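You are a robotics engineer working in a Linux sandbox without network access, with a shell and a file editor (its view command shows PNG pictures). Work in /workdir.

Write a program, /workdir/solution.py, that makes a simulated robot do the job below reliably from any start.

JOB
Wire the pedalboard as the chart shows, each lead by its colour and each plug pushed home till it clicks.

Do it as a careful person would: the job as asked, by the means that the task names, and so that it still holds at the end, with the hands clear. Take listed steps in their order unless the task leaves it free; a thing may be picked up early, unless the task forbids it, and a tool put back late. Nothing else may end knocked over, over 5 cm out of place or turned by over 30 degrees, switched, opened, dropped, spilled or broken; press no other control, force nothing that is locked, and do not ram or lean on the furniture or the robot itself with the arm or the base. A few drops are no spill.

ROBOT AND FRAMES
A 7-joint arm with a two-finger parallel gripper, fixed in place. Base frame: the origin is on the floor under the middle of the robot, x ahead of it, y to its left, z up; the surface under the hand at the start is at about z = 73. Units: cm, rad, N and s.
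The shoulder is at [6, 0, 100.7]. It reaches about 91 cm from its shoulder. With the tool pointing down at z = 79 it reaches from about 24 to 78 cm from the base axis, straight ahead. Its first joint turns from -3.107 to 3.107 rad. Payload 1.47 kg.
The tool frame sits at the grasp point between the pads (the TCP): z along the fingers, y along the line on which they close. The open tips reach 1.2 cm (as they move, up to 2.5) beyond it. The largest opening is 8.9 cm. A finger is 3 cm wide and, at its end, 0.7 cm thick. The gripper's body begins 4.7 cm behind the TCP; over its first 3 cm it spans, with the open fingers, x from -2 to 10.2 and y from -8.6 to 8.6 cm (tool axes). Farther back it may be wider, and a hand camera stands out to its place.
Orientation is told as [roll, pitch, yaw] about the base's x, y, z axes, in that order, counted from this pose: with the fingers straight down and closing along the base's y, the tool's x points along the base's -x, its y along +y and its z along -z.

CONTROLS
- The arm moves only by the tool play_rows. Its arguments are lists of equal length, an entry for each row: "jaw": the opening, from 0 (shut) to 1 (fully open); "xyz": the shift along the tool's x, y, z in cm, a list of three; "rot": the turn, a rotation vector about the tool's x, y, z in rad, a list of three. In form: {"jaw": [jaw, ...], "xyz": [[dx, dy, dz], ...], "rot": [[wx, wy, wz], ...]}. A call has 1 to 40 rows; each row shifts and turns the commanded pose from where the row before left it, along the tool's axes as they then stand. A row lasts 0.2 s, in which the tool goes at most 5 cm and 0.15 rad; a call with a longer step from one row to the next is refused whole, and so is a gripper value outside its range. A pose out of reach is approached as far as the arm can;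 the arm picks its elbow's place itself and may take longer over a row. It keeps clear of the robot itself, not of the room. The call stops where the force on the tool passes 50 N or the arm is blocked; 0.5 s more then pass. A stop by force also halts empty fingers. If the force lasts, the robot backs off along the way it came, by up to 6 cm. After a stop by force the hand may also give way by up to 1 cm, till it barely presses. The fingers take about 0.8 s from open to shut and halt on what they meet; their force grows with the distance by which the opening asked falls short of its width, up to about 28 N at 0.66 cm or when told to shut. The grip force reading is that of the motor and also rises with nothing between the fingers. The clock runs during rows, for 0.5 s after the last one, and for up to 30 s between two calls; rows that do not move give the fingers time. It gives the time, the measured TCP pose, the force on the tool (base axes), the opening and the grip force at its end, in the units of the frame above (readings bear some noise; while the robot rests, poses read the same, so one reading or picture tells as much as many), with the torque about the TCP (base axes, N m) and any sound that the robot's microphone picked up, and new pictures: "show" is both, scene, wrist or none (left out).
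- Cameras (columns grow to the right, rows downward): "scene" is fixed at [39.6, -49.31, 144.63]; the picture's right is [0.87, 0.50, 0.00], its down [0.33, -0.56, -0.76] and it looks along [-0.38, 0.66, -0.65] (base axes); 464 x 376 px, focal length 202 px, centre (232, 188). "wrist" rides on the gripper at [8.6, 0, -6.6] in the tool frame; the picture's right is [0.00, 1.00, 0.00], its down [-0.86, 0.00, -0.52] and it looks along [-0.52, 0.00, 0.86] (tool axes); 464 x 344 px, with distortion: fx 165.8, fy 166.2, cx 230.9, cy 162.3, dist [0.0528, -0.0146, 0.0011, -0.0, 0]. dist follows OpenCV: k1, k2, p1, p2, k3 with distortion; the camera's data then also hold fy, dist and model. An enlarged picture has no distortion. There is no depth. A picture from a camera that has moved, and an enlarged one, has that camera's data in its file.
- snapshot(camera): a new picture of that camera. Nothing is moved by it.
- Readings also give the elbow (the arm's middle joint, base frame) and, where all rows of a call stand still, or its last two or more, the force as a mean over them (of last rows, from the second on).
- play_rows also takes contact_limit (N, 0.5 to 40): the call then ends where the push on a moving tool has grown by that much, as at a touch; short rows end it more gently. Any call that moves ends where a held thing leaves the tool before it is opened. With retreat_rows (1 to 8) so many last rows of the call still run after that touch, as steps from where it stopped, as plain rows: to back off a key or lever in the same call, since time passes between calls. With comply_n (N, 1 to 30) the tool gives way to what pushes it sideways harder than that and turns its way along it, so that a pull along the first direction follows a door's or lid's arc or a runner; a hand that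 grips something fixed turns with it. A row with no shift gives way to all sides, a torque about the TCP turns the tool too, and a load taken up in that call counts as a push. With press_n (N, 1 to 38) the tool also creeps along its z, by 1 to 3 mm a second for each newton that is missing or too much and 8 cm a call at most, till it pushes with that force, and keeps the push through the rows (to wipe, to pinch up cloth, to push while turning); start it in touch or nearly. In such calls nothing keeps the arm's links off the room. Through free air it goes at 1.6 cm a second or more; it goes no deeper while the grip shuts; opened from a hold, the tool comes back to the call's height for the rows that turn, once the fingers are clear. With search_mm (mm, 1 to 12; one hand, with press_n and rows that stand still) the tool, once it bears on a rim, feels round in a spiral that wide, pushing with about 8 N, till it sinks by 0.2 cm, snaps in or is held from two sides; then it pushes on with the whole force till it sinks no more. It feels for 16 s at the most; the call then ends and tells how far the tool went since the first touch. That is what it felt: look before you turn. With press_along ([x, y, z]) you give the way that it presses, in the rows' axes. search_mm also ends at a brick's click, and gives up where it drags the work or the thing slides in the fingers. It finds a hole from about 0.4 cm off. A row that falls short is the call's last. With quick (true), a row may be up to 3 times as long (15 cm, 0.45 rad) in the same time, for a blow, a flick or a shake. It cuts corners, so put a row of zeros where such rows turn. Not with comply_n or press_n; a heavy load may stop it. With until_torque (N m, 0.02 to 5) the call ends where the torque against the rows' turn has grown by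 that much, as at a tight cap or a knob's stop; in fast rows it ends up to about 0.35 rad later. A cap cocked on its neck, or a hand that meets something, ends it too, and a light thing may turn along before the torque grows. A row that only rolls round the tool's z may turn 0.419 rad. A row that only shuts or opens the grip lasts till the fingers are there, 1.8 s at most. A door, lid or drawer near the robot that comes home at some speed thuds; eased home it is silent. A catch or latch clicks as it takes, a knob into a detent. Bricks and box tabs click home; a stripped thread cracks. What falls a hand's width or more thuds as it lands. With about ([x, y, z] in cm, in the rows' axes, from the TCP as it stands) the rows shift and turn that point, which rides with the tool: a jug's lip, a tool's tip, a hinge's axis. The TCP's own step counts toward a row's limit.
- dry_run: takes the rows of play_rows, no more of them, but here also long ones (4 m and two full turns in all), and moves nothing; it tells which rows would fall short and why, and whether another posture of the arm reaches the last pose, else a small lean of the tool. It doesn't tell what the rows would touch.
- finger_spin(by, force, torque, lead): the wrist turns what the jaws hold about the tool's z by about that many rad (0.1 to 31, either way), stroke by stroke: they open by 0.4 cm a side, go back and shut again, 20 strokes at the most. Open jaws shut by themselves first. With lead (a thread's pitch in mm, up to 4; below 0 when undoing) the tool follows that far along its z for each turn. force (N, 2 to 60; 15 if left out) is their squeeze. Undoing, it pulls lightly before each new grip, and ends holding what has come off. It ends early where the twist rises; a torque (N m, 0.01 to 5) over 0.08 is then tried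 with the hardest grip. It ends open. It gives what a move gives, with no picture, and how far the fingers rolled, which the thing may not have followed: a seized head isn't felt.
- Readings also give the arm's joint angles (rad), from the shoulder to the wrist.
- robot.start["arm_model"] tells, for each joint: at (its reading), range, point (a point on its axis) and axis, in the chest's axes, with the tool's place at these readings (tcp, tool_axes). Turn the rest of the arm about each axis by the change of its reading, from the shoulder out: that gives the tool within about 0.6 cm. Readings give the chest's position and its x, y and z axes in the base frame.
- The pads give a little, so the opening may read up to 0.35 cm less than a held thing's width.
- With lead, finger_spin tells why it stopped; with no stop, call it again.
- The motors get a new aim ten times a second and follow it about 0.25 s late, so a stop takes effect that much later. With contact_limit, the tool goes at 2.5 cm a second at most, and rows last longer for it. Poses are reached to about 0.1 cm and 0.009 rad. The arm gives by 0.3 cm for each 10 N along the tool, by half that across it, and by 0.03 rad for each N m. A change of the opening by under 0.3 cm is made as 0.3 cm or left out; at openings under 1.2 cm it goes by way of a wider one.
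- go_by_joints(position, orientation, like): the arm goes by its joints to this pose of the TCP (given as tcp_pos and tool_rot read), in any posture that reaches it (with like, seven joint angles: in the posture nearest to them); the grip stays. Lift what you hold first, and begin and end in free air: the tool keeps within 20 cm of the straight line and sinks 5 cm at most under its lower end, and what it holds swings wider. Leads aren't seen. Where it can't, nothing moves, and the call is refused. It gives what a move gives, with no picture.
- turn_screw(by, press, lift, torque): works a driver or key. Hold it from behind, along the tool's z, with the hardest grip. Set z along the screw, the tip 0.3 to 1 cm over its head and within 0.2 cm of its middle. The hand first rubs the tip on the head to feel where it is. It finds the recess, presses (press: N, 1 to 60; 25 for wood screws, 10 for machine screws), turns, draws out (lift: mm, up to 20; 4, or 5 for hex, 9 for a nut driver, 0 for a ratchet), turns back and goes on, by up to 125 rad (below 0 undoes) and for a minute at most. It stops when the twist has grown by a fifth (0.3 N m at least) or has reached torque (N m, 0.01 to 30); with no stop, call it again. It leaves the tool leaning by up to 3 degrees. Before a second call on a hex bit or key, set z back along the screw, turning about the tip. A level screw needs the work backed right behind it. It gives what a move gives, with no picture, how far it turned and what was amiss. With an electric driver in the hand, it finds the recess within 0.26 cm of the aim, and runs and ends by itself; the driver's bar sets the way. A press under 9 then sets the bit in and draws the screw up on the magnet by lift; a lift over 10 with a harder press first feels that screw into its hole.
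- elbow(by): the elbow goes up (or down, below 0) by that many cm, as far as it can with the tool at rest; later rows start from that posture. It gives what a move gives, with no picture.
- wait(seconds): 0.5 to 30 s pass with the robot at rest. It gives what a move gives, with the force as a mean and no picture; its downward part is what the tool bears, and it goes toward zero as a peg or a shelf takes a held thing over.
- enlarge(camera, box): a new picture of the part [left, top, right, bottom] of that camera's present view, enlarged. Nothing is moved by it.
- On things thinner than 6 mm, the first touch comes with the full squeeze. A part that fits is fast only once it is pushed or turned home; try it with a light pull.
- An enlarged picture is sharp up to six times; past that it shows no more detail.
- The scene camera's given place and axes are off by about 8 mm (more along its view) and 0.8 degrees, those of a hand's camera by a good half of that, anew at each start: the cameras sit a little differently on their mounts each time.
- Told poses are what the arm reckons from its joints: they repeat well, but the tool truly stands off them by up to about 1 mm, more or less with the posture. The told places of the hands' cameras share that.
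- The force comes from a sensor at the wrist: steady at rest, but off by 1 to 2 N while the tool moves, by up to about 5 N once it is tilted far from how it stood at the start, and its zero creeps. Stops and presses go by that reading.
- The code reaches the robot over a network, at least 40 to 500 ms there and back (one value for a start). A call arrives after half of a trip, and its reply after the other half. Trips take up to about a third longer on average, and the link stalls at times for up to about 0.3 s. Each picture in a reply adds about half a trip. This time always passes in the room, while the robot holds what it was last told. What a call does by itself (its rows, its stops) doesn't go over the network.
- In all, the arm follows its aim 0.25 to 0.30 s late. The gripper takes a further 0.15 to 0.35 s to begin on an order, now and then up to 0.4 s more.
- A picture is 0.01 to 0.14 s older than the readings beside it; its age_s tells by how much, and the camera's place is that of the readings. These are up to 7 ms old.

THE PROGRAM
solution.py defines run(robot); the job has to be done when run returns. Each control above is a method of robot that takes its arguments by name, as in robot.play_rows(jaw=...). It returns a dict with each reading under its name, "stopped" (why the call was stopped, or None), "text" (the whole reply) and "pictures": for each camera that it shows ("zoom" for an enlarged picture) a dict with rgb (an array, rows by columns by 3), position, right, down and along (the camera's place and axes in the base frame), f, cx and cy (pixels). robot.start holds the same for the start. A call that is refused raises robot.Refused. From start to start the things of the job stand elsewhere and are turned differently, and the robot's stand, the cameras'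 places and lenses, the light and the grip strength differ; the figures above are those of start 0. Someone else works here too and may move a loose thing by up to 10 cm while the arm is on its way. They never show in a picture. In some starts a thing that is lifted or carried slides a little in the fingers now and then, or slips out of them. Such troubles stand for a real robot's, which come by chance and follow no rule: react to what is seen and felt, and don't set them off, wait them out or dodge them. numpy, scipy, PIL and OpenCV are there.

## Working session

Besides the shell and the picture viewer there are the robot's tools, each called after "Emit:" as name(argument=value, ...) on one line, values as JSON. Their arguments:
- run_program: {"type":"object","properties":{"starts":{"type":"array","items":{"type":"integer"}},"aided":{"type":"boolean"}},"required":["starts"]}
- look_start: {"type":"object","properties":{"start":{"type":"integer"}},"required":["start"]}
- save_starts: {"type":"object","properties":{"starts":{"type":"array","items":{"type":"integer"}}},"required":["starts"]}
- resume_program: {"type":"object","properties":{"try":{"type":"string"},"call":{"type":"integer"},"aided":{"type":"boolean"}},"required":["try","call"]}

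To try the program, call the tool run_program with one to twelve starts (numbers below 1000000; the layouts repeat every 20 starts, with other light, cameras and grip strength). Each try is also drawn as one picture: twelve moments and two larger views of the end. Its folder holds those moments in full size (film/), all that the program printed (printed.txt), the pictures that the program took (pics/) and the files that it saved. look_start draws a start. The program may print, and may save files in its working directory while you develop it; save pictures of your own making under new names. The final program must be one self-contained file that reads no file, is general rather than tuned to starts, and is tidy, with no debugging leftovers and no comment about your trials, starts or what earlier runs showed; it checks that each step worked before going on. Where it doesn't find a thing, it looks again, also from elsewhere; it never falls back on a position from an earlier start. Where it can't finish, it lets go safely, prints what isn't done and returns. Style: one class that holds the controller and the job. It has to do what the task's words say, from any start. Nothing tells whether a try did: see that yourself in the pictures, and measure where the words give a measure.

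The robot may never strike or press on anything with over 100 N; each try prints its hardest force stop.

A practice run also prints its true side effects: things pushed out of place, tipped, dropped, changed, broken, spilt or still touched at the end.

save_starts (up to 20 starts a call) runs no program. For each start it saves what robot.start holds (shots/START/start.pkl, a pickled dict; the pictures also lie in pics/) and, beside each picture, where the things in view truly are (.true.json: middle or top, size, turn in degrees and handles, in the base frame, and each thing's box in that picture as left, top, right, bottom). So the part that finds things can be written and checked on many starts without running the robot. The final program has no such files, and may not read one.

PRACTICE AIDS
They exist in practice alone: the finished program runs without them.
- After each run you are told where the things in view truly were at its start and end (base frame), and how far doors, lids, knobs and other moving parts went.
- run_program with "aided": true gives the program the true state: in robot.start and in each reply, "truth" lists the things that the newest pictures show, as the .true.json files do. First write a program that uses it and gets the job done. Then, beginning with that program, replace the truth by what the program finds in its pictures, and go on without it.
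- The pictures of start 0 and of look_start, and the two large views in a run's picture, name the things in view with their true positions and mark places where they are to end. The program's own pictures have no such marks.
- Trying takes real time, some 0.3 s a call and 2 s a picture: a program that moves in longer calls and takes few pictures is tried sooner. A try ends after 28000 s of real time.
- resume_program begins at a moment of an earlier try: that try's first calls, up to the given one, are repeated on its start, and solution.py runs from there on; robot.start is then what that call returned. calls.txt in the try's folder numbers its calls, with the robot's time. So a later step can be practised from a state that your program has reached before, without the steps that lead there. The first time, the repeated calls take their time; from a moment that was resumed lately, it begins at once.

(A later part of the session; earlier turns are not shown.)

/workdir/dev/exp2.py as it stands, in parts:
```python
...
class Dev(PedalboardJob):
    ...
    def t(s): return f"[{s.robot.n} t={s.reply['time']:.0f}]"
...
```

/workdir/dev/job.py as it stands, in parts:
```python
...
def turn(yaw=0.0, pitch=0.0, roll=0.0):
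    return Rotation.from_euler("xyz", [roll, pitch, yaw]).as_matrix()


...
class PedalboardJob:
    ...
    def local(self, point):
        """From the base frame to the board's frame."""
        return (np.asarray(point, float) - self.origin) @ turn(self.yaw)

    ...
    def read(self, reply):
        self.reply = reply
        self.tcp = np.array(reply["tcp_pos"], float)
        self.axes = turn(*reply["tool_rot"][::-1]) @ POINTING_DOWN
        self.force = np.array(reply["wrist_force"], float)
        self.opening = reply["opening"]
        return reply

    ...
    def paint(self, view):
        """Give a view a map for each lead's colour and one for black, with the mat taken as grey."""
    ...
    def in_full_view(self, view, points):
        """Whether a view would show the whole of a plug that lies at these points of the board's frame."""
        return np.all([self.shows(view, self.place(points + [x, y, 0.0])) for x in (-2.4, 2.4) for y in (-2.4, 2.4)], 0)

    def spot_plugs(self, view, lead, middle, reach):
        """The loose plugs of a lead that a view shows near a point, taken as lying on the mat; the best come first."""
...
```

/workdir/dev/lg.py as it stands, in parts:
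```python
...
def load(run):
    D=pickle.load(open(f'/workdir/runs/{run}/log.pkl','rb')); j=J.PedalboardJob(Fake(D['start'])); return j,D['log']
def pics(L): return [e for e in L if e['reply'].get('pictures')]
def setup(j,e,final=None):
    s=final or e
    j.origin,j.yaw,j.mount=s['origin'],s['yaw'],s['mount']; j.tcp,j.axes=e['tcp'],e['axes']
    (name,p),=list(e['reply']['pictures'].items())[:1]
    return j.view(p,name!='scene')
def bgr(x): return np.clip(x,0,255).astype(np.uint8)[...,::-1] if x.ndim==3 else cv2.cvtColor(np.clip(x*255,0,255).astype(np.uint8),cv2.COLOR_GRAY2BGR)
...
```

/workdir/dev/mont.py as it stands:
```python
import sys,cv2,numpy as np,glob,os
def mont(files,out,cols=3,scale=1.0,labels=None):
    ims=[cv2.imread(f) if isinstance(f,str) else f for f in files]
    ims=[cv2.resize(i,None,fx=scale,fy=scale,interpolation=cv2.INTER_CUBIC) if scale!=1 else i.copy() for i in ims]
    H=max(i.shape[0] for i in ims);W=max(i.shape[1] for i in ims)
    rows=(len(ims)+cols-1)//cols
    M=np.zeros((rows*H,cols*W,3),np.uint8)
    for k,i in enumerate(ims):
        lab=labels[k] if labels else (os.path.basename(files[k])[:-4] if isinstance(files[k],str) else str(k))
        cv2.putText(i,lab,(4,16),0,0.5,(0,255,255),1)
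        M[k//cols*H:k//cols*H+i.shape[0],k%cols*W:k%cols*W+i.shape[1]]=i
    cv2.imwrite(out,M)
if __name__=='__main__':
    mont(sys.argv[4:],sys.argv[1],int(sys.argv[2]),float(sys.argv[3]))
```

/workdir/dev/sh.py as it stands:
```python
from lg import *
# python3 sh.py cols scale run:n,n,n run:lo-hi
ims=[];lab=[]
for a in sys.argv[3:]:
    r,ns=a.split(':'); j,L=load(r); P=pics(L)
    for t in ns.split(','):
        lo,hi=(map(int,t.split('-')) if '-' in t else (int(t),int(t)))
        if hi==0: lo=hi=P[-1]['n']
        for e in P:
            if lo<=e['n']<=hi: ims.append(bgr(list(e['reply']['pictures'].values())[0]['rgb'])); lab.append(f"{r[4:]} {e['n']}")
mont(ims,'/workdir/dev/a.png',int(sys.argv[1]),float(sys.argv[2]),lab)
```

```bash
cd /workdir/runs && cut -c1-170 011_start20/dev.txt | head -90
```

```text
[25 t=43] board True [46.93 37.56 78.8 ] 0.7874 [-0.377, -0.398, -0.188, -0.009, -0.004, -0.004]
[34 t=67] survey y[-13.5  22.7]h-1.6 y[-17.3  22.7]h-1.6 r[-9.3 19.1]h-1.6 r[-5.5 19.1]h-1.6 w[-17.3   7.5]h1.6 w[-13.5   7.4]h1.6 p[-13.4 -19.7]h1.6 p[-17.2 -19.8]h1.6 b
[39 t=83] fit white [-17.29   7.3 ] h1.57 s0.92 | dz0.02 p-0.05 s0.92 err [-0.05 -0.07  0.05]
[42 t=90]   take roll 0.0 gap 1.43 open 1.06 [ 0.01  0.09 -0.01] j7 1.674
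[45 t=98]   carry 4 roll 0.0 dry 1 open 1.06 q [ 1.3 -0.5  3. ]
[46 t=98]   ring 0.79 [0.02 0.02 0.  ] in-hand err [-0.05 -0.04 -0.02]
[50 t=105]   push 4 False -0.50 [-0.74  0.07  0.03] [-7.78  0.58  4.4 ] max 8.7
white lead: the plug did not click
[50 t=105]   set down [-3.99  5.4   2.09]
[62 t=130] fit white [-13.37   8.62] h1.34 s0.93 | dz0.02 p0.03 s0.94 err [ 0.02 -0.07  0.05]
[65 t=137]   take roll 0.0 gap 1.35 open 1.03 [ 0.01  0.09 -0.01] j7 1.885
[68 t=145]   carry 4 roll 0.0 dry 1 open 1.06 q [ 1.3 -0.5  3. ]
[69 t=145]   ring 0.77 [-0.02  0.01  0.  ] in-hand err [-0.04 -0.   -0.01]
[75 t=154]   push 4 True 0.45 [0.   0.06 0.04] [-13.01  -0.96   5.3 ] max 17.2
[84 t=169] fit white [-2.5   2.88] h-0.06 s0.39 | dz0.66 p0.49 s0.98 err [ 0.82 -0.27 -0.65]
[86 t=173]   take roll 0.22 gap -1.63 open 1.94 [ 1.08 -1.17  4.08] j7 3.051
white lead: something is in the way of the fingers
[95 t=190] fit white [-2.83  2.93] h-0.15 s0.45 | dz0.05 p-0.04 s0.47 err [ 0.48 -0.23 -0.65]
white lead: the plug is not where it was
[103 t=206] fit white [-2.83  2.96] h-0.13 s0.46 | dz0.75 p0.50 s0.99 err [ 0.49 -0.2  -0.65]
[105 t=210]   take roll 0.22 gap -1.65 open 1.94 [ 1.06 -1.3   4.  ] j7 3.044
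white lead: something is in the way of the fingers
[114 t=226] fit white [-2.8   2.92] h-0.14 s0.45 | dz0.60 p0.51 s0.83 err [ 0.51 -0.24 -0.65]
[116 t=230]   take roll 0.22 gap -1.78 open 1.94 [ 0.94 -1.2   4.12] j7 3.033
white lead: something is in the way of the fingers
[125 t=247] fit white [-2.82  2.93] h-0.17 s0.46 | dz0.66 p0.50 s0.99 err [ 0.5  -0.23 -0.65]
[127 t=251]   take roll 0.22 gap -1.64 open 1.94 [ 1.08 -1.31  4.04] j7 3.04
white lead: something is in the way of the fingers
[136 t=274] fit red [-9.29 19.07] h-1.57 s0.95 | dz0.16 p-0.00 s0.98 err [-0.07 -0.11 -0.03]
[139 t=280]   take roll 0.0 gap 1.16 open 1.37 [-0.03  0.1   0.01] j7 -1.117
[142 t=288]   carry 2 roll 0.0 dry 1 open 1.37 q [ 0.7  0.3 -2.8]
[143 t=288]   ring 0.89 [ 0.04 -0.03  0.  ] in-hand err [ 0.06 -0.02  0.05]
[152 t=303]   push 2 True 0.45 [ 0.09  0.11 -0.  ] [-7.7   1.36  2.9 ] max 12.3
[162 t=326] fit red [-5.13 18.68] h0.33 s0.90 | dz0.16 p-0.02 s0.94 err [ 0.   -0.13 -0.03]
[165 t=332]   take roll 0.0 gap 0.86 open 1.44 [-0.    0.04 -0.02] j7 2.974
[168 t=341]   carry 6 roll 0.0 dry 1 open 1.44 q [ 1.1 -0.4  2.9]
[169 t=341]   ring 0.87 [0.03 0.02 0.  ] in-hand err [-0.04 -0.04 -0.08]
[177 t=354]   push 6 True 0.20 [-0.1   0.09 -0.03] [-8.34  1.71  3.7 ] max 14.6
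[186 t=372] fit blue [ -9.32 -20.08] h1.57 s0.94 | dz0.07 p-0.03 s0.95 err [-0.02 -0.1  -0.03]
[189 t=379]   take roll 0.0 gap 1.19 open 1.37 [ 0.01 -0.   -0.02] j7 0.93
[192 t=387]   carry 9 roll 0.0 dry 1 open 1.37 q [ 1.  -0.6  2.6]
[193 t=387]   ring 0.85 [ 0.07 -0.    0.  ] in-hand err [-0.04 -0.01 -0.04]
[201 t=400]   push 9 True 0.20 [-0.14  0.07  0.01] [-8.06  2.56  4.3 ] max 16.6
[210 t=416] fit blue [ -5.63 -19.1 ] h-0.41 s0.90 | dz0.13 p-0.03 s0.94 err [ 0.01 -0.15 -0.03]
[213 t=422]   take roll 0.0 gap 0.78 open 1.37 [ 0.03 -0.01 -0.03] j7 2.827
[216 t=430]   carry 8 roll 0.0 dry 1 open 1.37 q [ 1.1 -0.5  2.7]
[217 t=430]   ring 0.84 [-0.08 -0.01  0.  ] in-hand err [ 0.04 -0.   -0.04]
[226 t=444]   push 8 True 0.45 [0.16 0.06 0.01] [-8.34  3.41  3.8 ] max 12.4
[236 t=460] fit purple [-17.29 -19.71] h1.57 s0.96 | dz0.13 p-0.03 s0.98 err [-0.08 -0.06  0.05]
[239 t=467]   take roll 0.0 gap 1.44 open 1.03 [-0.07 -0.07  0.02] j7 0.953
[242 t=475]   carry 10 roll 0.0 dry 1 open 1.06 q [ 0.7 -0.3  2.7]
[243 t=475]   ring 0.82 [0.07 0.01 0.  ] in-hand err [-0.17 -0.01 -0.05]
[247 t=482]   push 10 False -0.50 [-0.77  0.02  0.02] [-7.99  2.35  3.5 ] max 8.9
purple lead: the plug did not click
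[247 t=482]   set down [ -4.24 -15.99   1.99]
[259 t=505] fit purple [-10.6  -20.11] h-0.27 s0.97 | dz0.07 p-0.04 s0.98 err [-0.04 -0.11  0.05]
[262 t=512]   take roll 0.0 gap 1.85 open 1.03 [-0.01  0.04  0.07] j7 2.845
[265 t=518]   carry 10 roll 0.0 dry 1 open 1.03 q [ 0.6 -0.1  2.7]
[266 t=518]   ring 0.85 [-0.01 -0.01  0.  ] in-hand err [ 0.05  0.01 -0.  ]
[272 t=527]   push 10 True 0.45 [0.06 0.05 0.04] [-10.46   1.72   4.9 ] max 15.3
[282 t=549] fit purple [ -7.67 -15.88] h-0.68 s0.89 | dz0.04 p-0.01 s0.89 err [-0.04 -0.09 -0.05]
[285 t=556]   take roll 0.0 gap 0.47 open 1.06 [-0.04 -0.19  0.18] j7 -2.693
   [287] t=558.1 ['move_held', 'carry_to', 'carry_to'] heard=None stopped=stopped in row 2: the held thing left the tool; the commanded pose is now the measured one
purple lead: the plug was held up on its way (stopped in row 2: the held thing left the tool; the commanded pose is now the measured one)
[287 t=558]   set down [ -8.24 -15.44  -1.53]
[299 t=584] fit purple [ -7.81 -15.05] h-0.32 s0.88 | dz0.10 p-0.02 s0.91 err [-0.03 -0.08  0.05]
[301 t=589]   take roll 0.0 gap 1.53 open 1.94 [ 0.2  -0.06  0.23] j7 2.876
purple lead: something is in the way of the fingers
[309 t=601] fit purple [ -7.77 -14.99] h-0.36 s0.98 | dz0.02 p-0.03 s0.98 err [-0.06 -0.09  0.05]
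[312 t=608]   take roll 0.0 gap 1.44 open 1.03 [-0.14  0.05 -0.09] j7 2.88
[315 t=615]   carry 5 roll 0.0 dry 1 open 1.03 q [ 1.1 -0.4  3. ]
[316 t=615]   ring 0.71 [ 0.01 -0.01  0.  ] in-hand err [-0.27 -0.04 -0.04]
[320 t=622]   push 5 False -0.50 [-0.91  0.03  0.05] [-6.22  1.29  3.5 ] max 7.1
purple lead: the plug did not click
[320 t=622]   set down [-4.4   2.27  1.96]
[332 t=647] fit purple [-8.3   2.29] h1.03 s0.31 | dz0.38 p0.35 s0.33 err [ 0.48 -0.84 -2.75]
purple lead: the plug is not where it was
[340 t=662] fit purple [-8.36  2.3 ] h1.03 s0.30 | dz0.48 p0.38 s0.33 err [ 0.42 -0.83 -2.75]
purple lead: the plug is not where it was
[349 t=680] fit yellow [-13.63  22.69] h-1.56 s0.91 | dz-0.00 p0.00 s0.91 err [ 0.02 -0.11  0.05]
[352 t=686]   take roll 0.0 gap 1.40 open 1.06 [-0.02  0.03  0.01] j7 -1.021
[355 t=695]   carry 1 roll 0.0 dry 1 open 1.06 q [ 0.7  0.3 -2.7]
[356 t=695]   ring 0.76 [-0.07  0.    0.  ] in-hand err [0.08 0.   0.03]
[362 t=704]   push 1 True 0.45 [0.16 0.08 0.01] [-8.84  0.09  3.1 ] max 14.8
[372 t=722] fit yellow [-17.78  21.63] h-2.83 s0.96 | dz0.04 p0.01 s0.97 err [ 0.04 -0.06  0.05]
[375 t=728]   take roll 0.0 gap 3.13 open 1.03 [ 0.01 -0.02  0.  ] j7 0.211
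[378 t=739]   carry 3 roll 0.0 dry 1 open 1.03 q [ 0.7  0.2 -2.9]
[379 t=739]   ring 0.83 [0.   0.02 0.  ] in-hand err [ 0.01  0.01 -0.  ]
[385 t=748]   push 3 True 0.45 [ 0.09  0.08 -0.02] [-9.97  1.08  4.  ] max 15.5
```

```bash
cd /workdir/runs && for r in 011_start2[2347] 011_start30; do echo == $r; grep -B2 -A1 -E "False|not where|in the way|held up|\] t=" $r/dev.txt | grep -v "^--" | cut -c1-150 | head -48; done; echo; cat 011*/dev.txt | grep ring | awk '{print $4}' | sort | tr '\n' ' '
```

```text
== 011_start22
[95 t=175]   carry 2 roll 0.0 dry 1 open 1.37 q [ 1.2  0.1 -2.7]
[96 t=175]   ring 0.94 [ 0.05 -0.01  0.  ] in-hand err [ 0.03  0.   -0.02]
[104 t=187]   push 2 False -0.10 [-1.3  -0.02 -0.05] [-26.65  -6.25   9.2 ] max 28.9
red lead: the plug did not click
[198 t=334]   carry 8 roll 0.0 dry 1 open 1.44 q [ 1.9 -1.2  2.6]
[199 t=334]   ring 0.31 [-0.03 -0.01  0.  ] in-hand err [ 0.03 -0.02 -0.21]
blue lead: the socket is not where it was
[199 t=334]   set down [-6.38 -8.36  2.06]
[243 t=407]   carry 10 roll 0.0 dry 1 open 1.08 q [0.5 0.1 3. ]
[244 t=407]   ring 0.79 [-0.01  0.01  0.  ] in-hand err [-0.06 -0.01  0.05]
[248 t=412]   push 10 False -0.50 [-0.85 -0.06  0.  ] [-7.85 -0.42  4.9 ] max 10.1
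purple lead: the plug did not click
[266 t=444]   carry 10 roll 0.0 dry 1 open 1.04 q [-1.6  2.1  2.5]
[267 t=444]   ring 0.71 [-0.01 -0.02  0.  ] in-hand err [ 0.01 -0.03  0.02]
[271 t=449]   push 10 False -0.50 [-0.75 -0.02  0.03] [-6.14  1.12  3.4 ] max 7.5
purple lead: the plug did not click
[284 t=475] fit purple [ -7.97 -15.51] h-0.47 s0.75 | dz0.03 p-0.02 s0.75 err [0.03 0.07 0.09]
[286 t=479]   take roll -0.22 gap -0.39 open 1.96 [0.09 0.04 0.37] j7 -2.492
purple lead: something is in the way of the fingers
[295 t=497] fit purple [ -8.55 -16.65] h-0.34 s0.76 | dz0.07 p-0.02 s0.77 err [0.03 0.07 0.09]
[297 t=501]   take roll 0.22 gap -0.43 open 1.96 [-0.07 -0.11  0.34] j7 2.852
purple lead: something is in the way of the fingers
[305 t=511] fit purple [ -8.58 -16.65] h-0.34 s0.77 | dz-0.02 p-0.03 s0.78 err [0.   0.07 0.09]
[307 t=515]   take roll 0.22 gap -0.43 open 1.96 [ 0.01 -0.02  0.34] j7 2.862
purple lead: something is in the way of the fingers
[315 t=525] fit purple [ -8.59 -16.66] h-0.34 s0.72 | dz0.14 p-0.01 s0.76 err [-0.01  0.06  0.09]
[317 t=529]   take roll 0.22 gap -0.44 open 1.96 [-0.06 -0.08  0.32] j7 2.84
purple lead: something is in the way of the fingers
[325 t=539] fit purple [ -8.58 -16.65] h-0.33 s0.76 | dz0.08 p0.00 s0.77 err [0.   0.07 0.09]
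[327 t=543]   take roll 0.22 gap -0.43 open 1.96 [-0.07 -0.1   0.32] j7 2.85
purple lead: something is in the way of the fingers
[336 t=560] fit yellow [-14.4   20.42] h-1.65 s0.92 | dz0.09 p0.00 s0.94 err [ 0.11 -0.02  0.09]
== 011_start23
== 011_start24
[246 t=462]   carry 1 roll 0.0 dry 1 open 1.08 q [ 0.3  0.2 -2.5]
[247 t=462]   ring 0.86 [0.02 0.   0.  ] in-hand err [-0.13  0.06  0.06]
[251 t=468]   push 1 False -0.50 [-0.84 -0.1  -0.01] [-7.21 -2.17  3.5 ] max 8.1
yellow lead: the plug did not click
== 011_start27
[72 t=132]   ring 0.83 [0.   0.02 0.  ] in-hand err [-0.04  0.06  0.  ]
[78 t=139]   push 7 True 0.45 [ 0.15 -0.02  0.03] [-10.46  -0.85   5.  ] max 14.1
   [84] t=151.7 ['travel', 'put_camera', 'look_down'] heard=None stopped=
[87 t=159] fit red [-9.34 19.07] h-1.58 s0.91 | dz0.15 p-0.00 s0.94 err [-0.14 -0.01 -0.09]
[94 t=172]   ring 0.94 [-0.01  0.    0.  ] in-hand err [-0.06 -0.01 -0.11]
[103 t=183]   push 2 True 0.45 [0.1  0.03 0.02] [-8.2  -1.42  3.2 ] max 13.3
   [108] t=188.9 ['travel', 'put_camera', 'look_down'] heard=None stopped=
[111 t=195] fit red [-4.88 18.6 ] h0.30 s0.85 | dz0.34 p-0.00 s0.95 err [-0.08  0.03 -0.09]
[117 t=208]   carry 6 roll 0.0 dry 1 open 1.4 q [ 0.8  0.2 -2.9]
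[118 t=208]   ring 0.84 [0.06 0.   0.  ] in-hand err [-0.21  0.09  0.13]
[122 t=213]   push 6 False -2.55 [-3.05  0.04  0.01] [-14.78  -0.93   5.3 ] max 15.8
red lead: the plug did not click
[166 t=286]   carry 9 roll 0.0 dry 1 open 1.37 q [ 1.  -0.3  3.1]
[167 t=286]   ring 0.90 [-0.08 -0.02  0.  ] in-hand err [-0.01 -0.02 -0.12]
[175 t=297]   push 9 False -0.10 [-1.11  0.03 -0.11] [-26.94   0.76   5.  ] max 27.4
blue lead: the plug did not click
== 011_start30

0.31 0.67 0.71 0.71 0.73 0.76 0.77 0.78 0.78 0.79 0.79 0.79 0.82 0.82 0.83 0.83 0.83 0.83 0.83 0.84 0.84 0.84 0.84 0.84 0.84 0.85 0.85 0.85 0.85 0.85 0.86 0.86 0.86 0.87 0.87 0.87 0.87 0.87 0.88 0.88 0.88 0.89 0.89 0.89 0.89 0.89 0.90 0.90 0.90 0.90 0.90 0.91 0.92 0.92 0.93 0.93 0.93 0.93 0.93 0.93 0.94 0.94 0.94 0.94 0.95 0.96 
```

```bash
cd /workdir/dev && python3 t10.py 011_start20 011_start22 011_start23 011_start24 011_start27 011_start30
```

```text
(no output)
```

View /workdir/dev/a.png

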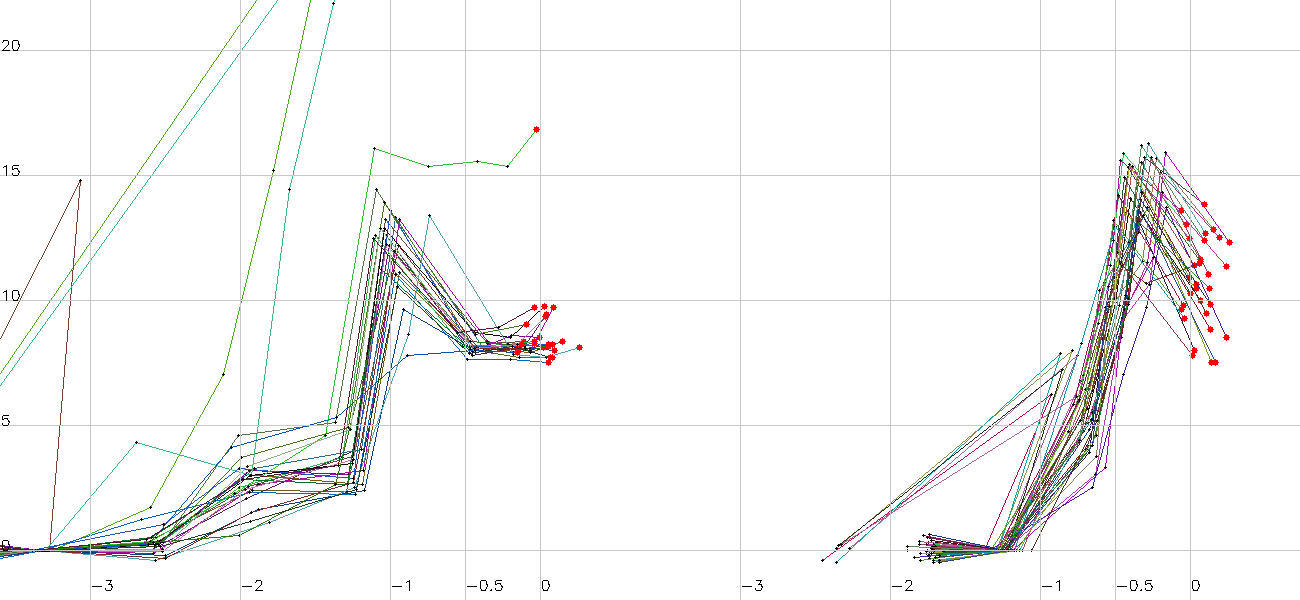

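```bash
cd /workdir/dev && python3 - <<'E'
from lg import *
for r in ('011_start22','011_start27'):
    j,L=load(r); print(r,[(e['n'],e['note']['colour']) for e in pics(L) if 'sight_socket' in e['stack']])
E
grep -E "take|carry|ring|push" ../runs/011_start27/dev.txt | sed -n 9,32p | cut -c1-130; python3 sh.py 3 1.0 011_start22:96,199 011_start27:94,118,167 011_start22:121-123
```

```text
011_start22 [(49, 'white'), (73, 'white'), (96, 'red'), (123, 'red'), (148, 'red'), (174, 'blue'), (199, 'blue'), (218, 'blue'), (244, 'purple'), (267, 'purple'), (343, 'yellow'), (367, 'yellow')]
011_start27 [(48, 'white'), (72, 'white'), (94, 'red'), (118, 'red'), (140, 'red'), (167, 'blue'), (195, 'blue'), (219, 'blue'), (245, 'purple'), (267, 'purple'), (289, 'yellow'), (313, 'yellow')]
[90 t=165]   take roll 0.0 gap 1.09 open 1.37 [ 0.04 -0.01 -0.05] j7 -0.988
[93 t=172]   carry 2 roll 0.0 dry 1 open 1.37 q [ 1.   0.4 -2.5]
[94 t=172]   ring 0.94 [-0.01  0.    0.  ] in-hand err [-0.06 -0.01 -0.11]
[103 t=183]   push 2 True 0.45 [0.1  0.03 0.02] [-8.2  -1.42  3.2 ] max 13.3
[114 t=200]   take roll 0.0 gap 0.85 open 1.44 [-0.04  0.02 -0.05] j7 -2.829
[117 t=208]   carry 6 roll 0.0 dry 1 open 1.4 q [ 0.8  0.2 -2.9]
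[118 t=208]   ring 0.84 [0.06 0.   0.  ] in-hand err [-0.21  0.09  0.13]
[122 t=213]   push 6 False -2.55 [-3.05  0.04  0.01] [-14.78  -0.93   5.3 ] max 15.8
[136 t=239]   take roll 0.0 gap 2.18 open 1.37 [-0.1  -0.07 -0.09] j7 -2.094
[139 t=244]   carry 6 roll 0.0 dry 1 open 1.37 q [ 0.6  0.5 -2.7]
[140 t=244]   ring 0.90 [0.05 0.02 0.  ] in-hand err [-0.12  0.08  0.03]
[150 t=256]   push 6 True 0.70 [-0.    0.03  0.05] [-16.83  -2.56   7.4 ] max 18.5
[163 t=279]   take roll 0.0 gap 1.24 open 1.37 [ 0.01 -0.05 -0.07] j7 1.45
[166 t=286]   carry 9 roll 0.0 dry 1 open 1.37 q [ 1.  -0.3  3.1]
[167 t=286]   ring 0.90 [-0.08 -0.02  0.  ] in-hand err [-0.01 -0.02 -0.12]
[175 t=297]   push 9 False -0.10 [-1.11  0.03 -0.11] [-26.94   0.76   5.  ] max 27.4
[191 t=329]   take roll 0.0 gap 1.77 open 1.37 [-0.04  0.06 -0.05] j7 -2.916
[194 t=334]   carry 9 roll 0.0 dry 1 open 1.37 q [ 0.6  0.3 -3. ]
[195 t=334]   ring 0.94 [0.12 0.01 0.  ] in-hand err [-0.2   0.03 -0.05]
[203 t=343]   push 9 True 0.20 [-0.14 -0.01 -0.02] [-7.92 -0.57  2.9 ] max 8.7
[215 t=361]   take roll 0.0 gap 0.69 open 1.4 [-0.12  0.06 -0.07] j7 -2.616
[218 t=367]   carry 8 roll 0.0 dry 1 open 1.4 q [ 0.7  0.3 -2.9]
[219 t=367]   ring 0.90 [-0.1  -0.01  0.  ] in-hand err [-0.07  0.05 -0.05]
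[228 t=378]   push 8 True 0.45 [ 0.07  0.03 -0.01] [-8.13  0.49  2.7 ] max 12.8
```

View /workdir/dev/a.png

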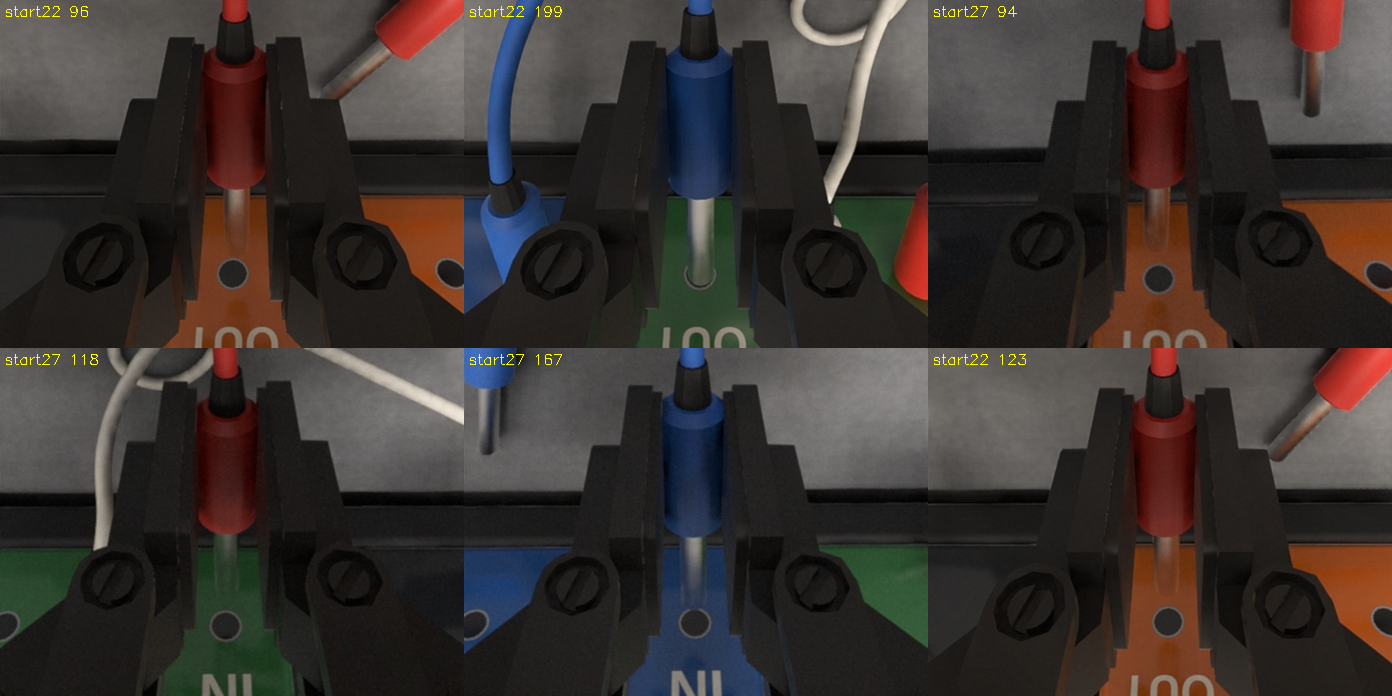

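```bash
cd /workdir/dev && python3 - <<'E'
from lg import *
np.set_printoptions(precision=2,suppress=True,linewidth=200)
import glob,os
for r in sorted(glob.glob('/workdir/runs/01[01]*')):
    r=os.path.basename(r); j,L=load(r); print(r,[e['reply']['grasp_force'] for e in L if e['name']=='play_rows' and 'move_held' in e['stack']][::5])
j,L=load('011_start22')
e=[e for e in L if e['n']==199][0]
print([t for t in e['reply']['truth'] if 'blue' in t['name']])
for r,a,b in(('011_start22',194,198),('011_start27',113,117),('011_start27',162,175),('011_start22',92,104)):
    j,L=load(r); print(r)
    for e in L[a-1:b]:
        if e['name']!='play_rows': continue
        j.origin,j.yaw=e['origin'],e['yaw']; j.read(e['reply']); R=J.turn(j.yaw)
        print(' ',e['n'],j.local(j.tcp),j.force@R,np.array(e['reply']['torque'])@R,j.opening,e['reply']['grasp_force'],np.array(J.Rotation.from_matrix(R.T@j.axes@J.POINTING_DOWN).as_euler('xyz')).round(3).tolist())
E
```

```text
010_start0 [27.8, 27.4, 27.8, 28.0]
010_start1 [28.1, 27.6, 27.7, 27.6]
010_start11 [28.7, 28.6, 28.2, 27.9]
010_start2 [27.8, 28.2, 28.0, 27.7, 28.1]
010_start7 [28.3, 27.8, 27.7, 28.0]
010_start8 [28.2, 28.2, 27.9, 27.7]
011_start20 [27.8, 28.0, 28.3, 28.1, 27.9, 28.2]
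011_start22 [27.8, 27.8, 27.8, 27.5, 28.0, 28.3]
011_start23 [27.6, 27.8, 28.6, 27.6]
011_start24 [28.2, 27.6, 27.9, 28.5, 28.0]
011_start27 [27.5, 27.7, 28.0, 27.8, 27.9, 28.3]
011_start30 [27.9, 27.8, 27.5, 28.3]
[{'name': 'blue patch lead', 'centre': [35.7, 26.3, 76.6], 'corners': [[32.6, 22.9, 74.6], [43.1, 29.4, 78.8], [43.1, 29.4, 78.8], [31.3, 25.1, 74.6]], 'top_z': 78.8}, {'name': 'blue jack plug', 'centre': [45.5, 32.0, 78.8], 'size': [1.3, 1.3, 7.0], 'yaw': 154.0, 'tilt': 90, 'foot_top_z': [78.1, 79.5]}, {'name': 'blue jack plug', 'centre': [39.1, 32.0, 79.1], 'size': [1.3, 1.3, 7.0], 'yaw': -66.0, 'tilt': 101, 'foot_top_z': [77.5, 80.7]}]
011_start22
  194 [ -6.04 -18.97  -2.12] [-0.34  0.92  0.3 ] [-0.14 -0.04  0.  ] 2.16 0.1 [0.003, 0.004, -0.43]
  195 [ -6.04 -18.97  -2.12] [-0.42  0.85  0.3 ] [-0.14 -0.06  0.  ] 1.4 27.8 [0.003, 0.004, -0.43]
  197 [-6.32 -8.24  5.05] [0.01 0.85 0.2 ] [-0.17 -0.05  0.01] 1.44 27.8 [0.002, -0.002, 0.004]
  198 [-6.38 -8.36  2.06] [0.15 0.42 0.3 ] [-0.13 -0.03  0.02] 1.44 28.2 [0.003, -0.001, 0.006]
011_start27
  113 [-5.29 18.5  -2.1 ] [ 0.07 -0.07 -0.1 ] [0.03 0.03 0.  ] 2.12 0.0 [0.0, -0.002, 0.309]
  114 [-5.29 18.5  -2.12] [0.07 0.07 0.  ] [-0.    0.01  0.  ] 1.44 28.3 [0.0, -0.002, 0.309]
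  116 [-6.2  -2.29  4.65] [-0.21  0.21 -0.4 ] [ 0.02 -0.04 -0.02] 1.4 27.5 [0.0, 0.0, 0.007]
  117 [-6.2  -2.31  1.66] [-0.14  0.14 -0.5 ] [ 0.01 -0.02 -0.02] 1.4 28.1 [-0.0, -0.002, 0.007]
011_start27
  162 [ -9.34 -20.32  -2.27] [ 0.14 -0.14 -0.1 ] [0.03 0.03 0.  ] 2.12 0.1 [-0.005, 0.0, 1.573]
  163 [ -9.36 -20.32  -2.27] [ 0.14 -0.14  0.  ] [0.01 0.03 0.  ] 1.37 27.4 [-0.007, 0.0, 1.573]
  165 [ -6.18 -12.96   4.77] [-0.07 -0.07 -0.9 ] [ 0.01 -0.01  0.  ] 1.37 27.9 [-0.002, -0.003, -0.005]
  166 [ -6.19 -12.96   1.8 ] [ 0.35 -0.49 -0.2 ] [0.08 0.07 0.  ] 1.37 28.0 [-0.002, -0.002, -0.005]
  168 [ -5.61 -12.93   1.81] [ 0.   -0.28 -0.7 ] [0.05 0.01 0.  ] 1.37 28.6 [-0.002, -0.003, -0.005]
  169 [ -5.15 -12.87   1.82] [-0.07 -0.5  -0.5 ] [0.06 0.01 0.  ] 1.37 28.3 [-0.002, -0.003, -0.005]
  170 [ -4.54 -12.89   1.69] [-4.38 -0.14 -2.  ] [ 0.01  0.11 -0.01] 1.37 27.6 [-0.001, 0.003, -0.005]
  171 [ -3.76 -12.88   1.61] [-3.04  0.49 -5.4 ] [0.01 0.2  0.01] 1.37 27.1 [-0.002, 0.007, -0.003]
  172 [ -3.5  -12.87   1.68] [-14.5    0.49  -0.1 ] [0.06 0.3  0.03] 1.37 27.6 [-0.002, 0.014, -0.003]
  173 [ -3.18 -12.88   1.71] [-21.92   0.55   2.6 ] [0.06 0.5  0.03] 1.37 27.8 [-0.002, 0.024, -0.003]
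  174 [ -2.96 -12.87   1.75] [-27.01   0.27   4.5 ] [0.06 0.54 0.01] 1.37 27.9 [-0.002, 0.03, -0.005]
  175 [ -6.27 -12.86   1.79] [ 0.07 -0.07 -0.7 ] [0.03 0.03 0.  ] 1.37 27.7 [-0.003, -0.003, -0.005]
011_start22
  92 [-9.22 19.37 -2.24] [-0.07  0.35 -0.2 ] [-0.06 -0.01  0.  ] 1.37 27.9 [0.002, 0.002, -1.566]
  94 [-6.28 12.93  4.84] [-0.56  0.57 -0.5 ] [-0.09 -0.07 -0.02] 1.37 27.7 [0.004, 0.0, -0.003]
  95 [-6.31 12.96  1.83] [-0.63  0.36 -0.3 ] [-0.04 -0.09 -0.01] 1.37 27.8 [0.004, 0.0, 0.006]
  97 [-5.66 12.88  1.87] [-0.28  0.71 -0.4 ] [-0.11 -0.04 -0.01] 1.37 28.2 [0.003, -0.0, 0.004]
  98 [-5.14 12.89  1.87] [-0.42  0.85 -0.5 ] [-0.12 -0.05 -0.02] 1.37 27.2 [0.003, -0.0, 0.004]
  99 [-4.48 12.86  1.74] [-2.12  0.3  -3.4 ] [-0.07  0.1  -0.03] 1.37 28.1 [0.003, 0.007, 0.006]
  100 [-3.98 12.87  1.75] [-7.45 -2.12 -1.4 ] [-0.13  0.12 -0.11] 1.37 27.7 [-0.0, 0.01, 0.003]
  101 [-3.63 12.87  1.79] [-15.59  -2.96   3.6 ] [-0.15  0.23 -0.16] 1.37 27.6 [-0.002, 0.019, 0.004]
  102 [-3.37 12.88  1.81] [-22.88  -4.37   6.5 ] [-0.12  0.38 -0.2 ] 1.37 28.3 [-0.003, 0.024, 0.004]
  103 [-3.2  12.88  1.84] [-27.07  -5.39   8.7 ] [-0.15  0.41 -0.23] 1.37 27.8 [-0.005, 0.03, 0.004]
  104 [-6.29 12.98  1.93] [-0.56  0.71 -0.4 ] [-0.11 -0.08 -0.01] 1.37 28.4 [0.004, -0.002, 0.006]
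```

```bash
cd /workdir/dev && cat > t12.py <<'E'
from lg import *
np.set_printoptions(precision=2,suppress=True,linewidth=200)
import glob,os
for pat in sys.argv[1:]:
  for r in sorted(glob.glob('/workdir/runs/'+pat+'*')):
    r=os.path.basename(r); j,L=load(r); out=[]
    for e in pics(L):
        if e['note'].get('held') is None or not e['reply'].get('truth'): continue
        setup(j,e); col=e['note']['colour']; k=J.JACK if col in('red','blue') else J.POWER
        if j.local(j.tcp)[2]<0: continue
        c=j.tcp+j.axes@(e['note']['held']-[(k.pin-.8)/2,0,0])
        T=[t for t in e['reply']['truth'] if t['name'].startswith(col) and 'plug' in t['name']]
        if not T: continue
        t=min(T,key=lambda t:np.linalg.norm(t['centre']-c)); d=(t['centre']-c)@J.turn(j.yaw)
        out.append(f"{col[0]}{e['n']}:{t.get('tilt',0)-90:+d}"+(f"({d[0]:.1f},{d[2]:.1f})" if abs(d).max()>.15 or abs(t.get('tilt',0)-90)>2 else ''))
    print(r,' '.join(out))
E
python3 t12.py 009 010 011
```

```text
Traceback (most recent call last):
  File "/workdir/dev/t12.py", line 9, in <module>
    setup(j,e); col=e['note']['colour']; k=J.JACK if col in('red','blue') else J.POWER
                    ~~~~~~~~~^^^^^^^^^^
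KeyError: 'colour'
```

```bash
cd /workdir/dev && python3 t12.py 010 011
```

```text
010_start0 w49:+0 w71:+0 r95:+0 b182:+0 b209:+0 p240:+0 p263:+0 y286:+0 y310:+0
010_start1 w49:+0 w74:+0 r98:+0 r125:+0 b153:+0 b181:+0 p209:+0 p232:+0 y256:+0 y280:+0
010_start11 w49:+0 w72:+0 r95:+0 r121:+0 b148:+0 b175:+0 p202:+1 p224:+0 y247:+0 y271:+0
010_start2 w50:+0(0.1,-0.2) w74:+0 r98:+0 b233:+0 b261:+0 p288:+0 p311:+0 y334:+0 y359:+2(-0.1,-0.2)
010_start7 w51:+0 w75:+0 r97:+0 b188:+0 b215:+0 p242:+0 p264:+0 y287:+0 y311:+0
010_start8 w50:+1 w75:+0 r99:+0 r127:+0 b154:+0 b182:+0 p210:+0 p233:+0 y257:+1 y282:+0
011_start20 w46:+0 w69:+0 r143:+0 r169:+0 b193:+0 b217:+0 p243:+0(0.2,0.1) p266:+0 p316:+0(0.3,0.0) y356:+0 y379:+0
011_start22 w49:+0 w73:+0 r96:+4(-0.0,0.0) r123:+0 r148:+0 b174:+0 b199:+11(-0.0,0.2) b218:-1(-0.2,-0.0) p244:+0 p267:+0 y343:+0 y367:+0
011_start23 w50:+0 w74:+0 r97:+0 r122:+0 b147:+0 b173:+0 p199:+0 p222:+0 y246:+0 y270:+0(-0.2,-0.1)
011_start24 w49:+0 w74:+0 r98:+0 r123:+0 b149:+0 b176:+0 p201:+0 p224:+0 y247:+0 y271:+0 y295:+0
011_start27 w48:+0 w72:+0 r94:+0 r118:+0(0.2,-0.1) r140:+1 b167:+5(0.0,0.1) b195:+0(0.2,0.1) b219:+0 p245:+0 p267:+0(0.1,0.2) y289:+0 y313:+0
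011_start30 w48:+0 w72:+0 r95:+0 r119:+0 b145:+0 b170:-1 p196:+0 p219:+0 y241:+0 y264:+0
```

```bash
cd /workdir/runs && for r in 011_start2[2347] 011_start30; do echo == $r; awk '/ fit /{gsub(/\[ +/,"["); sub(/ s[01].*/,""); sub(/.*fit /,""); printf "%s",$0} / take /{printf " r%s g%s",$5,$7} / carry /{printf " ->%s r%s d%s | ",$4,$6,$8}' $r/dev.txt; echo; done
```

```text
== 011_start22
white [-17.24   7.32] h1.57 r0.0 g1.37 ->4 r0.0 d1 | white [-12.24   8.14] h2.25 r-0.12 g0.40 ->7 r0.0 d1 | red [-9.25 19.08] h-1.57 r0.0 g1.12 ->2 r0.0 d1 | red [-8.12 13.69] h-0.22 r0.0 g1.52 ->2 r0.0 d1 | red [-5.62 18.92] h-0.59 r0.0 g1.06 ->6 r0.0 d1 | blue [-9.31 -20.11] h1.56 r0.0 g1.16 ->9 r0.0 d1 | blue [-5.79 -19.1 ] h-0.43 r0.0 g0.86 ->8 r0.0 d1 | blue [-10.06  -8.15] h0.47 r0.0 g1.53 ->8 r0.0 d1 | purple [-17.37 -19.74] h1.57 r0.0 g1.42 ->10 r0.0 d1 | purple [-10.53 -20.11] h-0.25 r0.0 g2.06 ->10 r0.0 d1 | purple [-7.97 -15.51] h-0.47 r-0.22 g-0.39purple [-8.55 -16.65] h-0.34 r0.22 g-0.43purple [-8.58 -16.65] h-0.34 r0.22 g-0.43purple [-8.59 -16.66] h-0.34 r0.22 g-0.44purple [-8.58 -16.65] h-0.33 r0.22 g-0.43yellow [-14.4   20.42] h-1.65 r0.0 g0.65 ->1 r0.0 d1 | yellow [-17.87  21.13] h-2.77 r0.0 g3.35 ->3 r0.0 d1 | 
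== 011_start23
white [-17.26   7.3 ] h1.57 r0.0 g1.41 ->4 r0.15 d2 | white [-12.25   8.4 ] h2.21 r-0.06 g0.27 ->7 r0.0 d1 | red [-9.31 19.09] h-1.57 r0.0 g1.18 ->2 r0.0 d1 | red [-5.64 18.16] h0.24 r0.0 g0.78 ->6 r0.0 d1 | blue [-9.23 -20.07] h1.57 r0.0 g1.10 ->9 r0.0 d1 | blue [-5.73 -19.33] h-0.46 r0.0 g0.68 ->8 r0.0 d1 | purple [-17.37 -19.77] h1.60 r0.0 g1.37 ->10 r0.0 d1 | purple [-9.5 -20.5] h-0.04 r0.0 g3.22 ->5 r0.0 d1 | yellow [-13.69  22.42] h-1.57 r0.0 g1.26 ->1 r0.0 d1 | yellow [-18.05  21.3 ] h-2.82 r0.0 g2.95 ->3 r0.0 d1 | 
== 011_start24
white [-17.24   7.31] h1.58 r0.0 g1.36 ->4 r0.0 d1 | white [-12.25   8.33] h2.23 r-0.06 g0.11 ->7 r0.0 d1 | red [-9.25 19.08] h-1.58 r0.0 g1.11 ->2 r0.0 d1 | red [-4.81 18.79] h0.35 r0.0 g0.45 ->6 r0.0 d1 | blue [-9.28 -20.09] h1.58 r0.0 g1.13 ->9 r0.0 d1 | blue [-5.71 -19.07] h-0.44 r0.0 g0.81 ->8 r0.0 d1 | purple [-17.37 -19.73] h1.57 r0.0 g1.42 ->10 r0.0 d1 | purple [-10.83 -20.26] h-0.08 r0.0 g4.29 ->5 r0.0 d1 | yellow [-13.99  21.88] h-1.57 r0.0 g0.95 ->1 r0.0 d1 | yellow [-18.78  20.95] h-3.08 r0.0 g2.29 ->1 r0.0 d1 | yellow [-7.74 14.82] h1.01 r0.0 g0.20 ->3 r0.0 d1 | 
== 011_start27
white [-17.26   7.3 ] h1.57 r0.0 g1.40 ->4 r0.0 d1 | white [-12.23   8.28] h2.26 r-0.06 g0.07 ->7 r0.0 d1 | red [-9.34 19.07] h-1.58 r0.0 g1.09 ->2 r0.0 d1 | red [-4.88 18.6 ] h0.30 r0.0 g0.85 ->6 r0.0 d1 | red [-9.67 -0.4 ] h-0.46 r0.0 g2.18 ->6 r0.0 d1 | blue [-9.37 -20.07] h1.57 r0.0 g1.24 ->9 r0.0 d1 | blue [-10.66 -12.85] h-0.07 r0.0 g1.77 ->9 r0.0 d1 | blue [-6.11 -19.67] h-0.54 r0.0 g0.69 ->8 r0.0 d1 | purple [-17.36 -19.7 ] h1.57 r0.0 g1.41 ->10 r0.0 d1 | purple [-10.62 -20.1 ] h-0.05 r0.0 g4.32 ->5 r0.0 d1 | yellow [-17.5   22.67] h-1.58 r0.0 g1.04 ->1 r0.0 d1 | yellow [-13.04  20.64] h1.17 r0.0 g3.31 ->3 r0.15 d2 | 
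== 011_start30
white [-17.22   7.27] h1.58 r0.0 g1.45 ->4 r0.0 d1 | white [-12.27   8.25] h2.23 r-0.06 g0.25 ->7 r0.0 d1 | red [-9.38 19.08] h-1.58 r0.0 g1.14 ->2 r0.0 d1 | red [-5.58 18.28] h0.25 r0.0 g0.85 ->6 r0.0 d1 | blue [-9.44 -20.11] h1.57 r0.0 g1.21 ->9 r0.0 d1 | blue [-5.65 -19.19] h-0.42 r0.0 g0.86 ->8 r0.0 d1 | purple [-17.39 -19.72] h1.57 r0.0 g1.34 ->10 r0.0 d1 | purple [-8.95 -21.29] h-0.24 r0.0 g2.37 ->5 r0.0 d1 | yellow [-13.71  22.48] h-1.57 r0.0 g1.34 ->1 r0.0 d1 | yellow [-18.01  21.39] h-2.79 r0.0 g3.43 ->3 r0.0 d1 | 
```

```bash
cd /workdir/dev && python3 sh.py 3 1.0 011_start20:0 011_start22:0 011_start23:0 011_start24:0 011_start27:0 011_start30:0
```

```text
(no output)
```

View /workdir/dev/a.png

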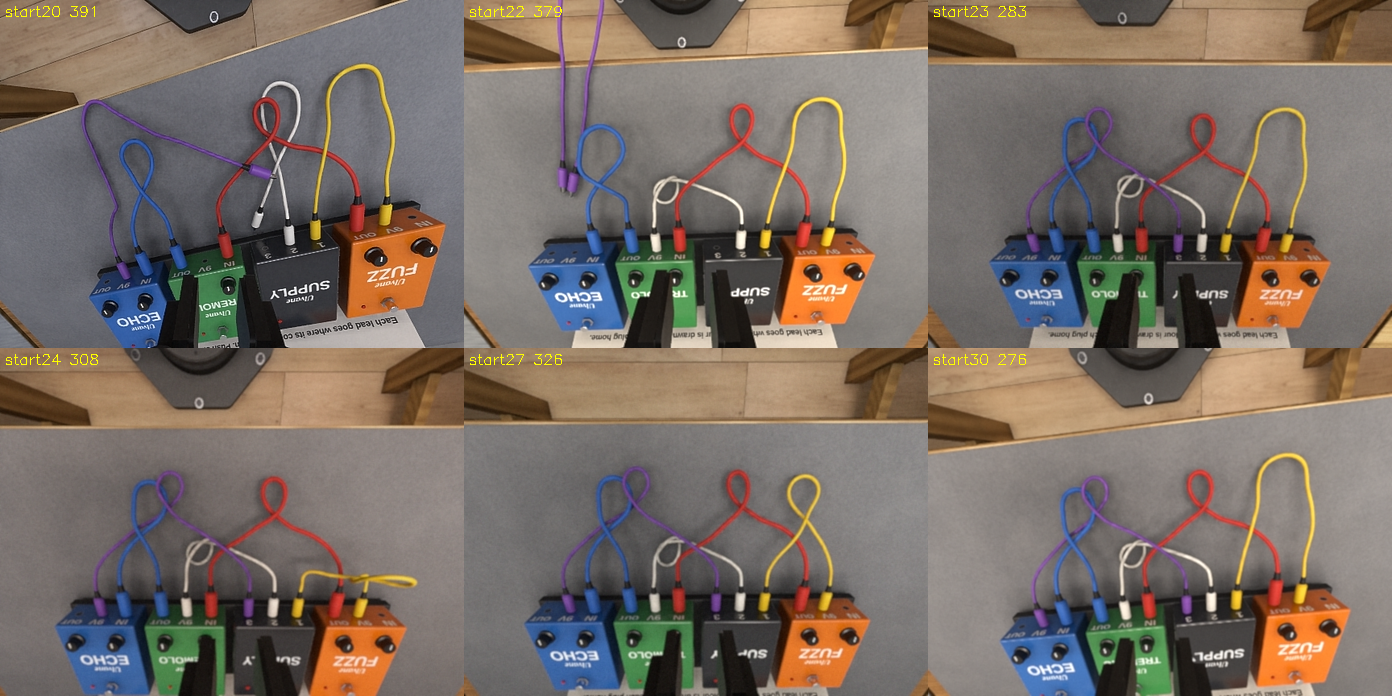

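```bash
cd /workdir/dev && cat > t13.py <<'E'
from lg import *
np.set_printoptions(precision=2,suppress=True,linewidth=200)
ims=[]
for r,nn in (('011_start23',246),('011_start30',241),('011_start22',343)):
    j,L=load(r); P=[e for e in pics(L) if e['n']<nn and 'look_down' in e['stack']]
    for e in P[-2:]:
        v=j.paint(setup(j,e)); lead=J.Record(colour='yellow',kind=J.POWER,free=[1,3],plugged=[],loose=[])
        ims+=[bgr(v.rgb),bgr(v.maps['yellow'])]
        print(r,e['n'],[(p.centre,p.heading) for p in j.spot_plugs(v,lead,np.array([-15,22,0]),12)],j.in_full_view(v,np.array([-17.3,22.7,-4.3])))
mont(ims,'a.png',4,0.75)
E
python3 t13.py
```

```text
011_start23 211 [] False
011_start23 236 [(array([-17.3 ,  22.8 ,  -4.25]), np.float64(-1.5707963267948966)), (array([-13.7 ,  22.5 ,  -4.25]), np.float64(-1.5707963267948966))] True
011_start30 208 [] False
011_start30 231 [(array([-13.7 ,  22.5 ,  -4.25]), np.float64(-1.5707963267948966)), (array([-17.4 ,  22.7 ,  -4.25]), np.float64(-1.5707963267948966))] True
011_start22 322 [] False
011_start22 333 [(array([-17.4 ,  22.7 ,  -4.25]), np.float64(-1.5707963267948966)), (array([-14.3 ,  20.5 ,  -4.25]), np.float64(-1.5707963267948966))] True
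```

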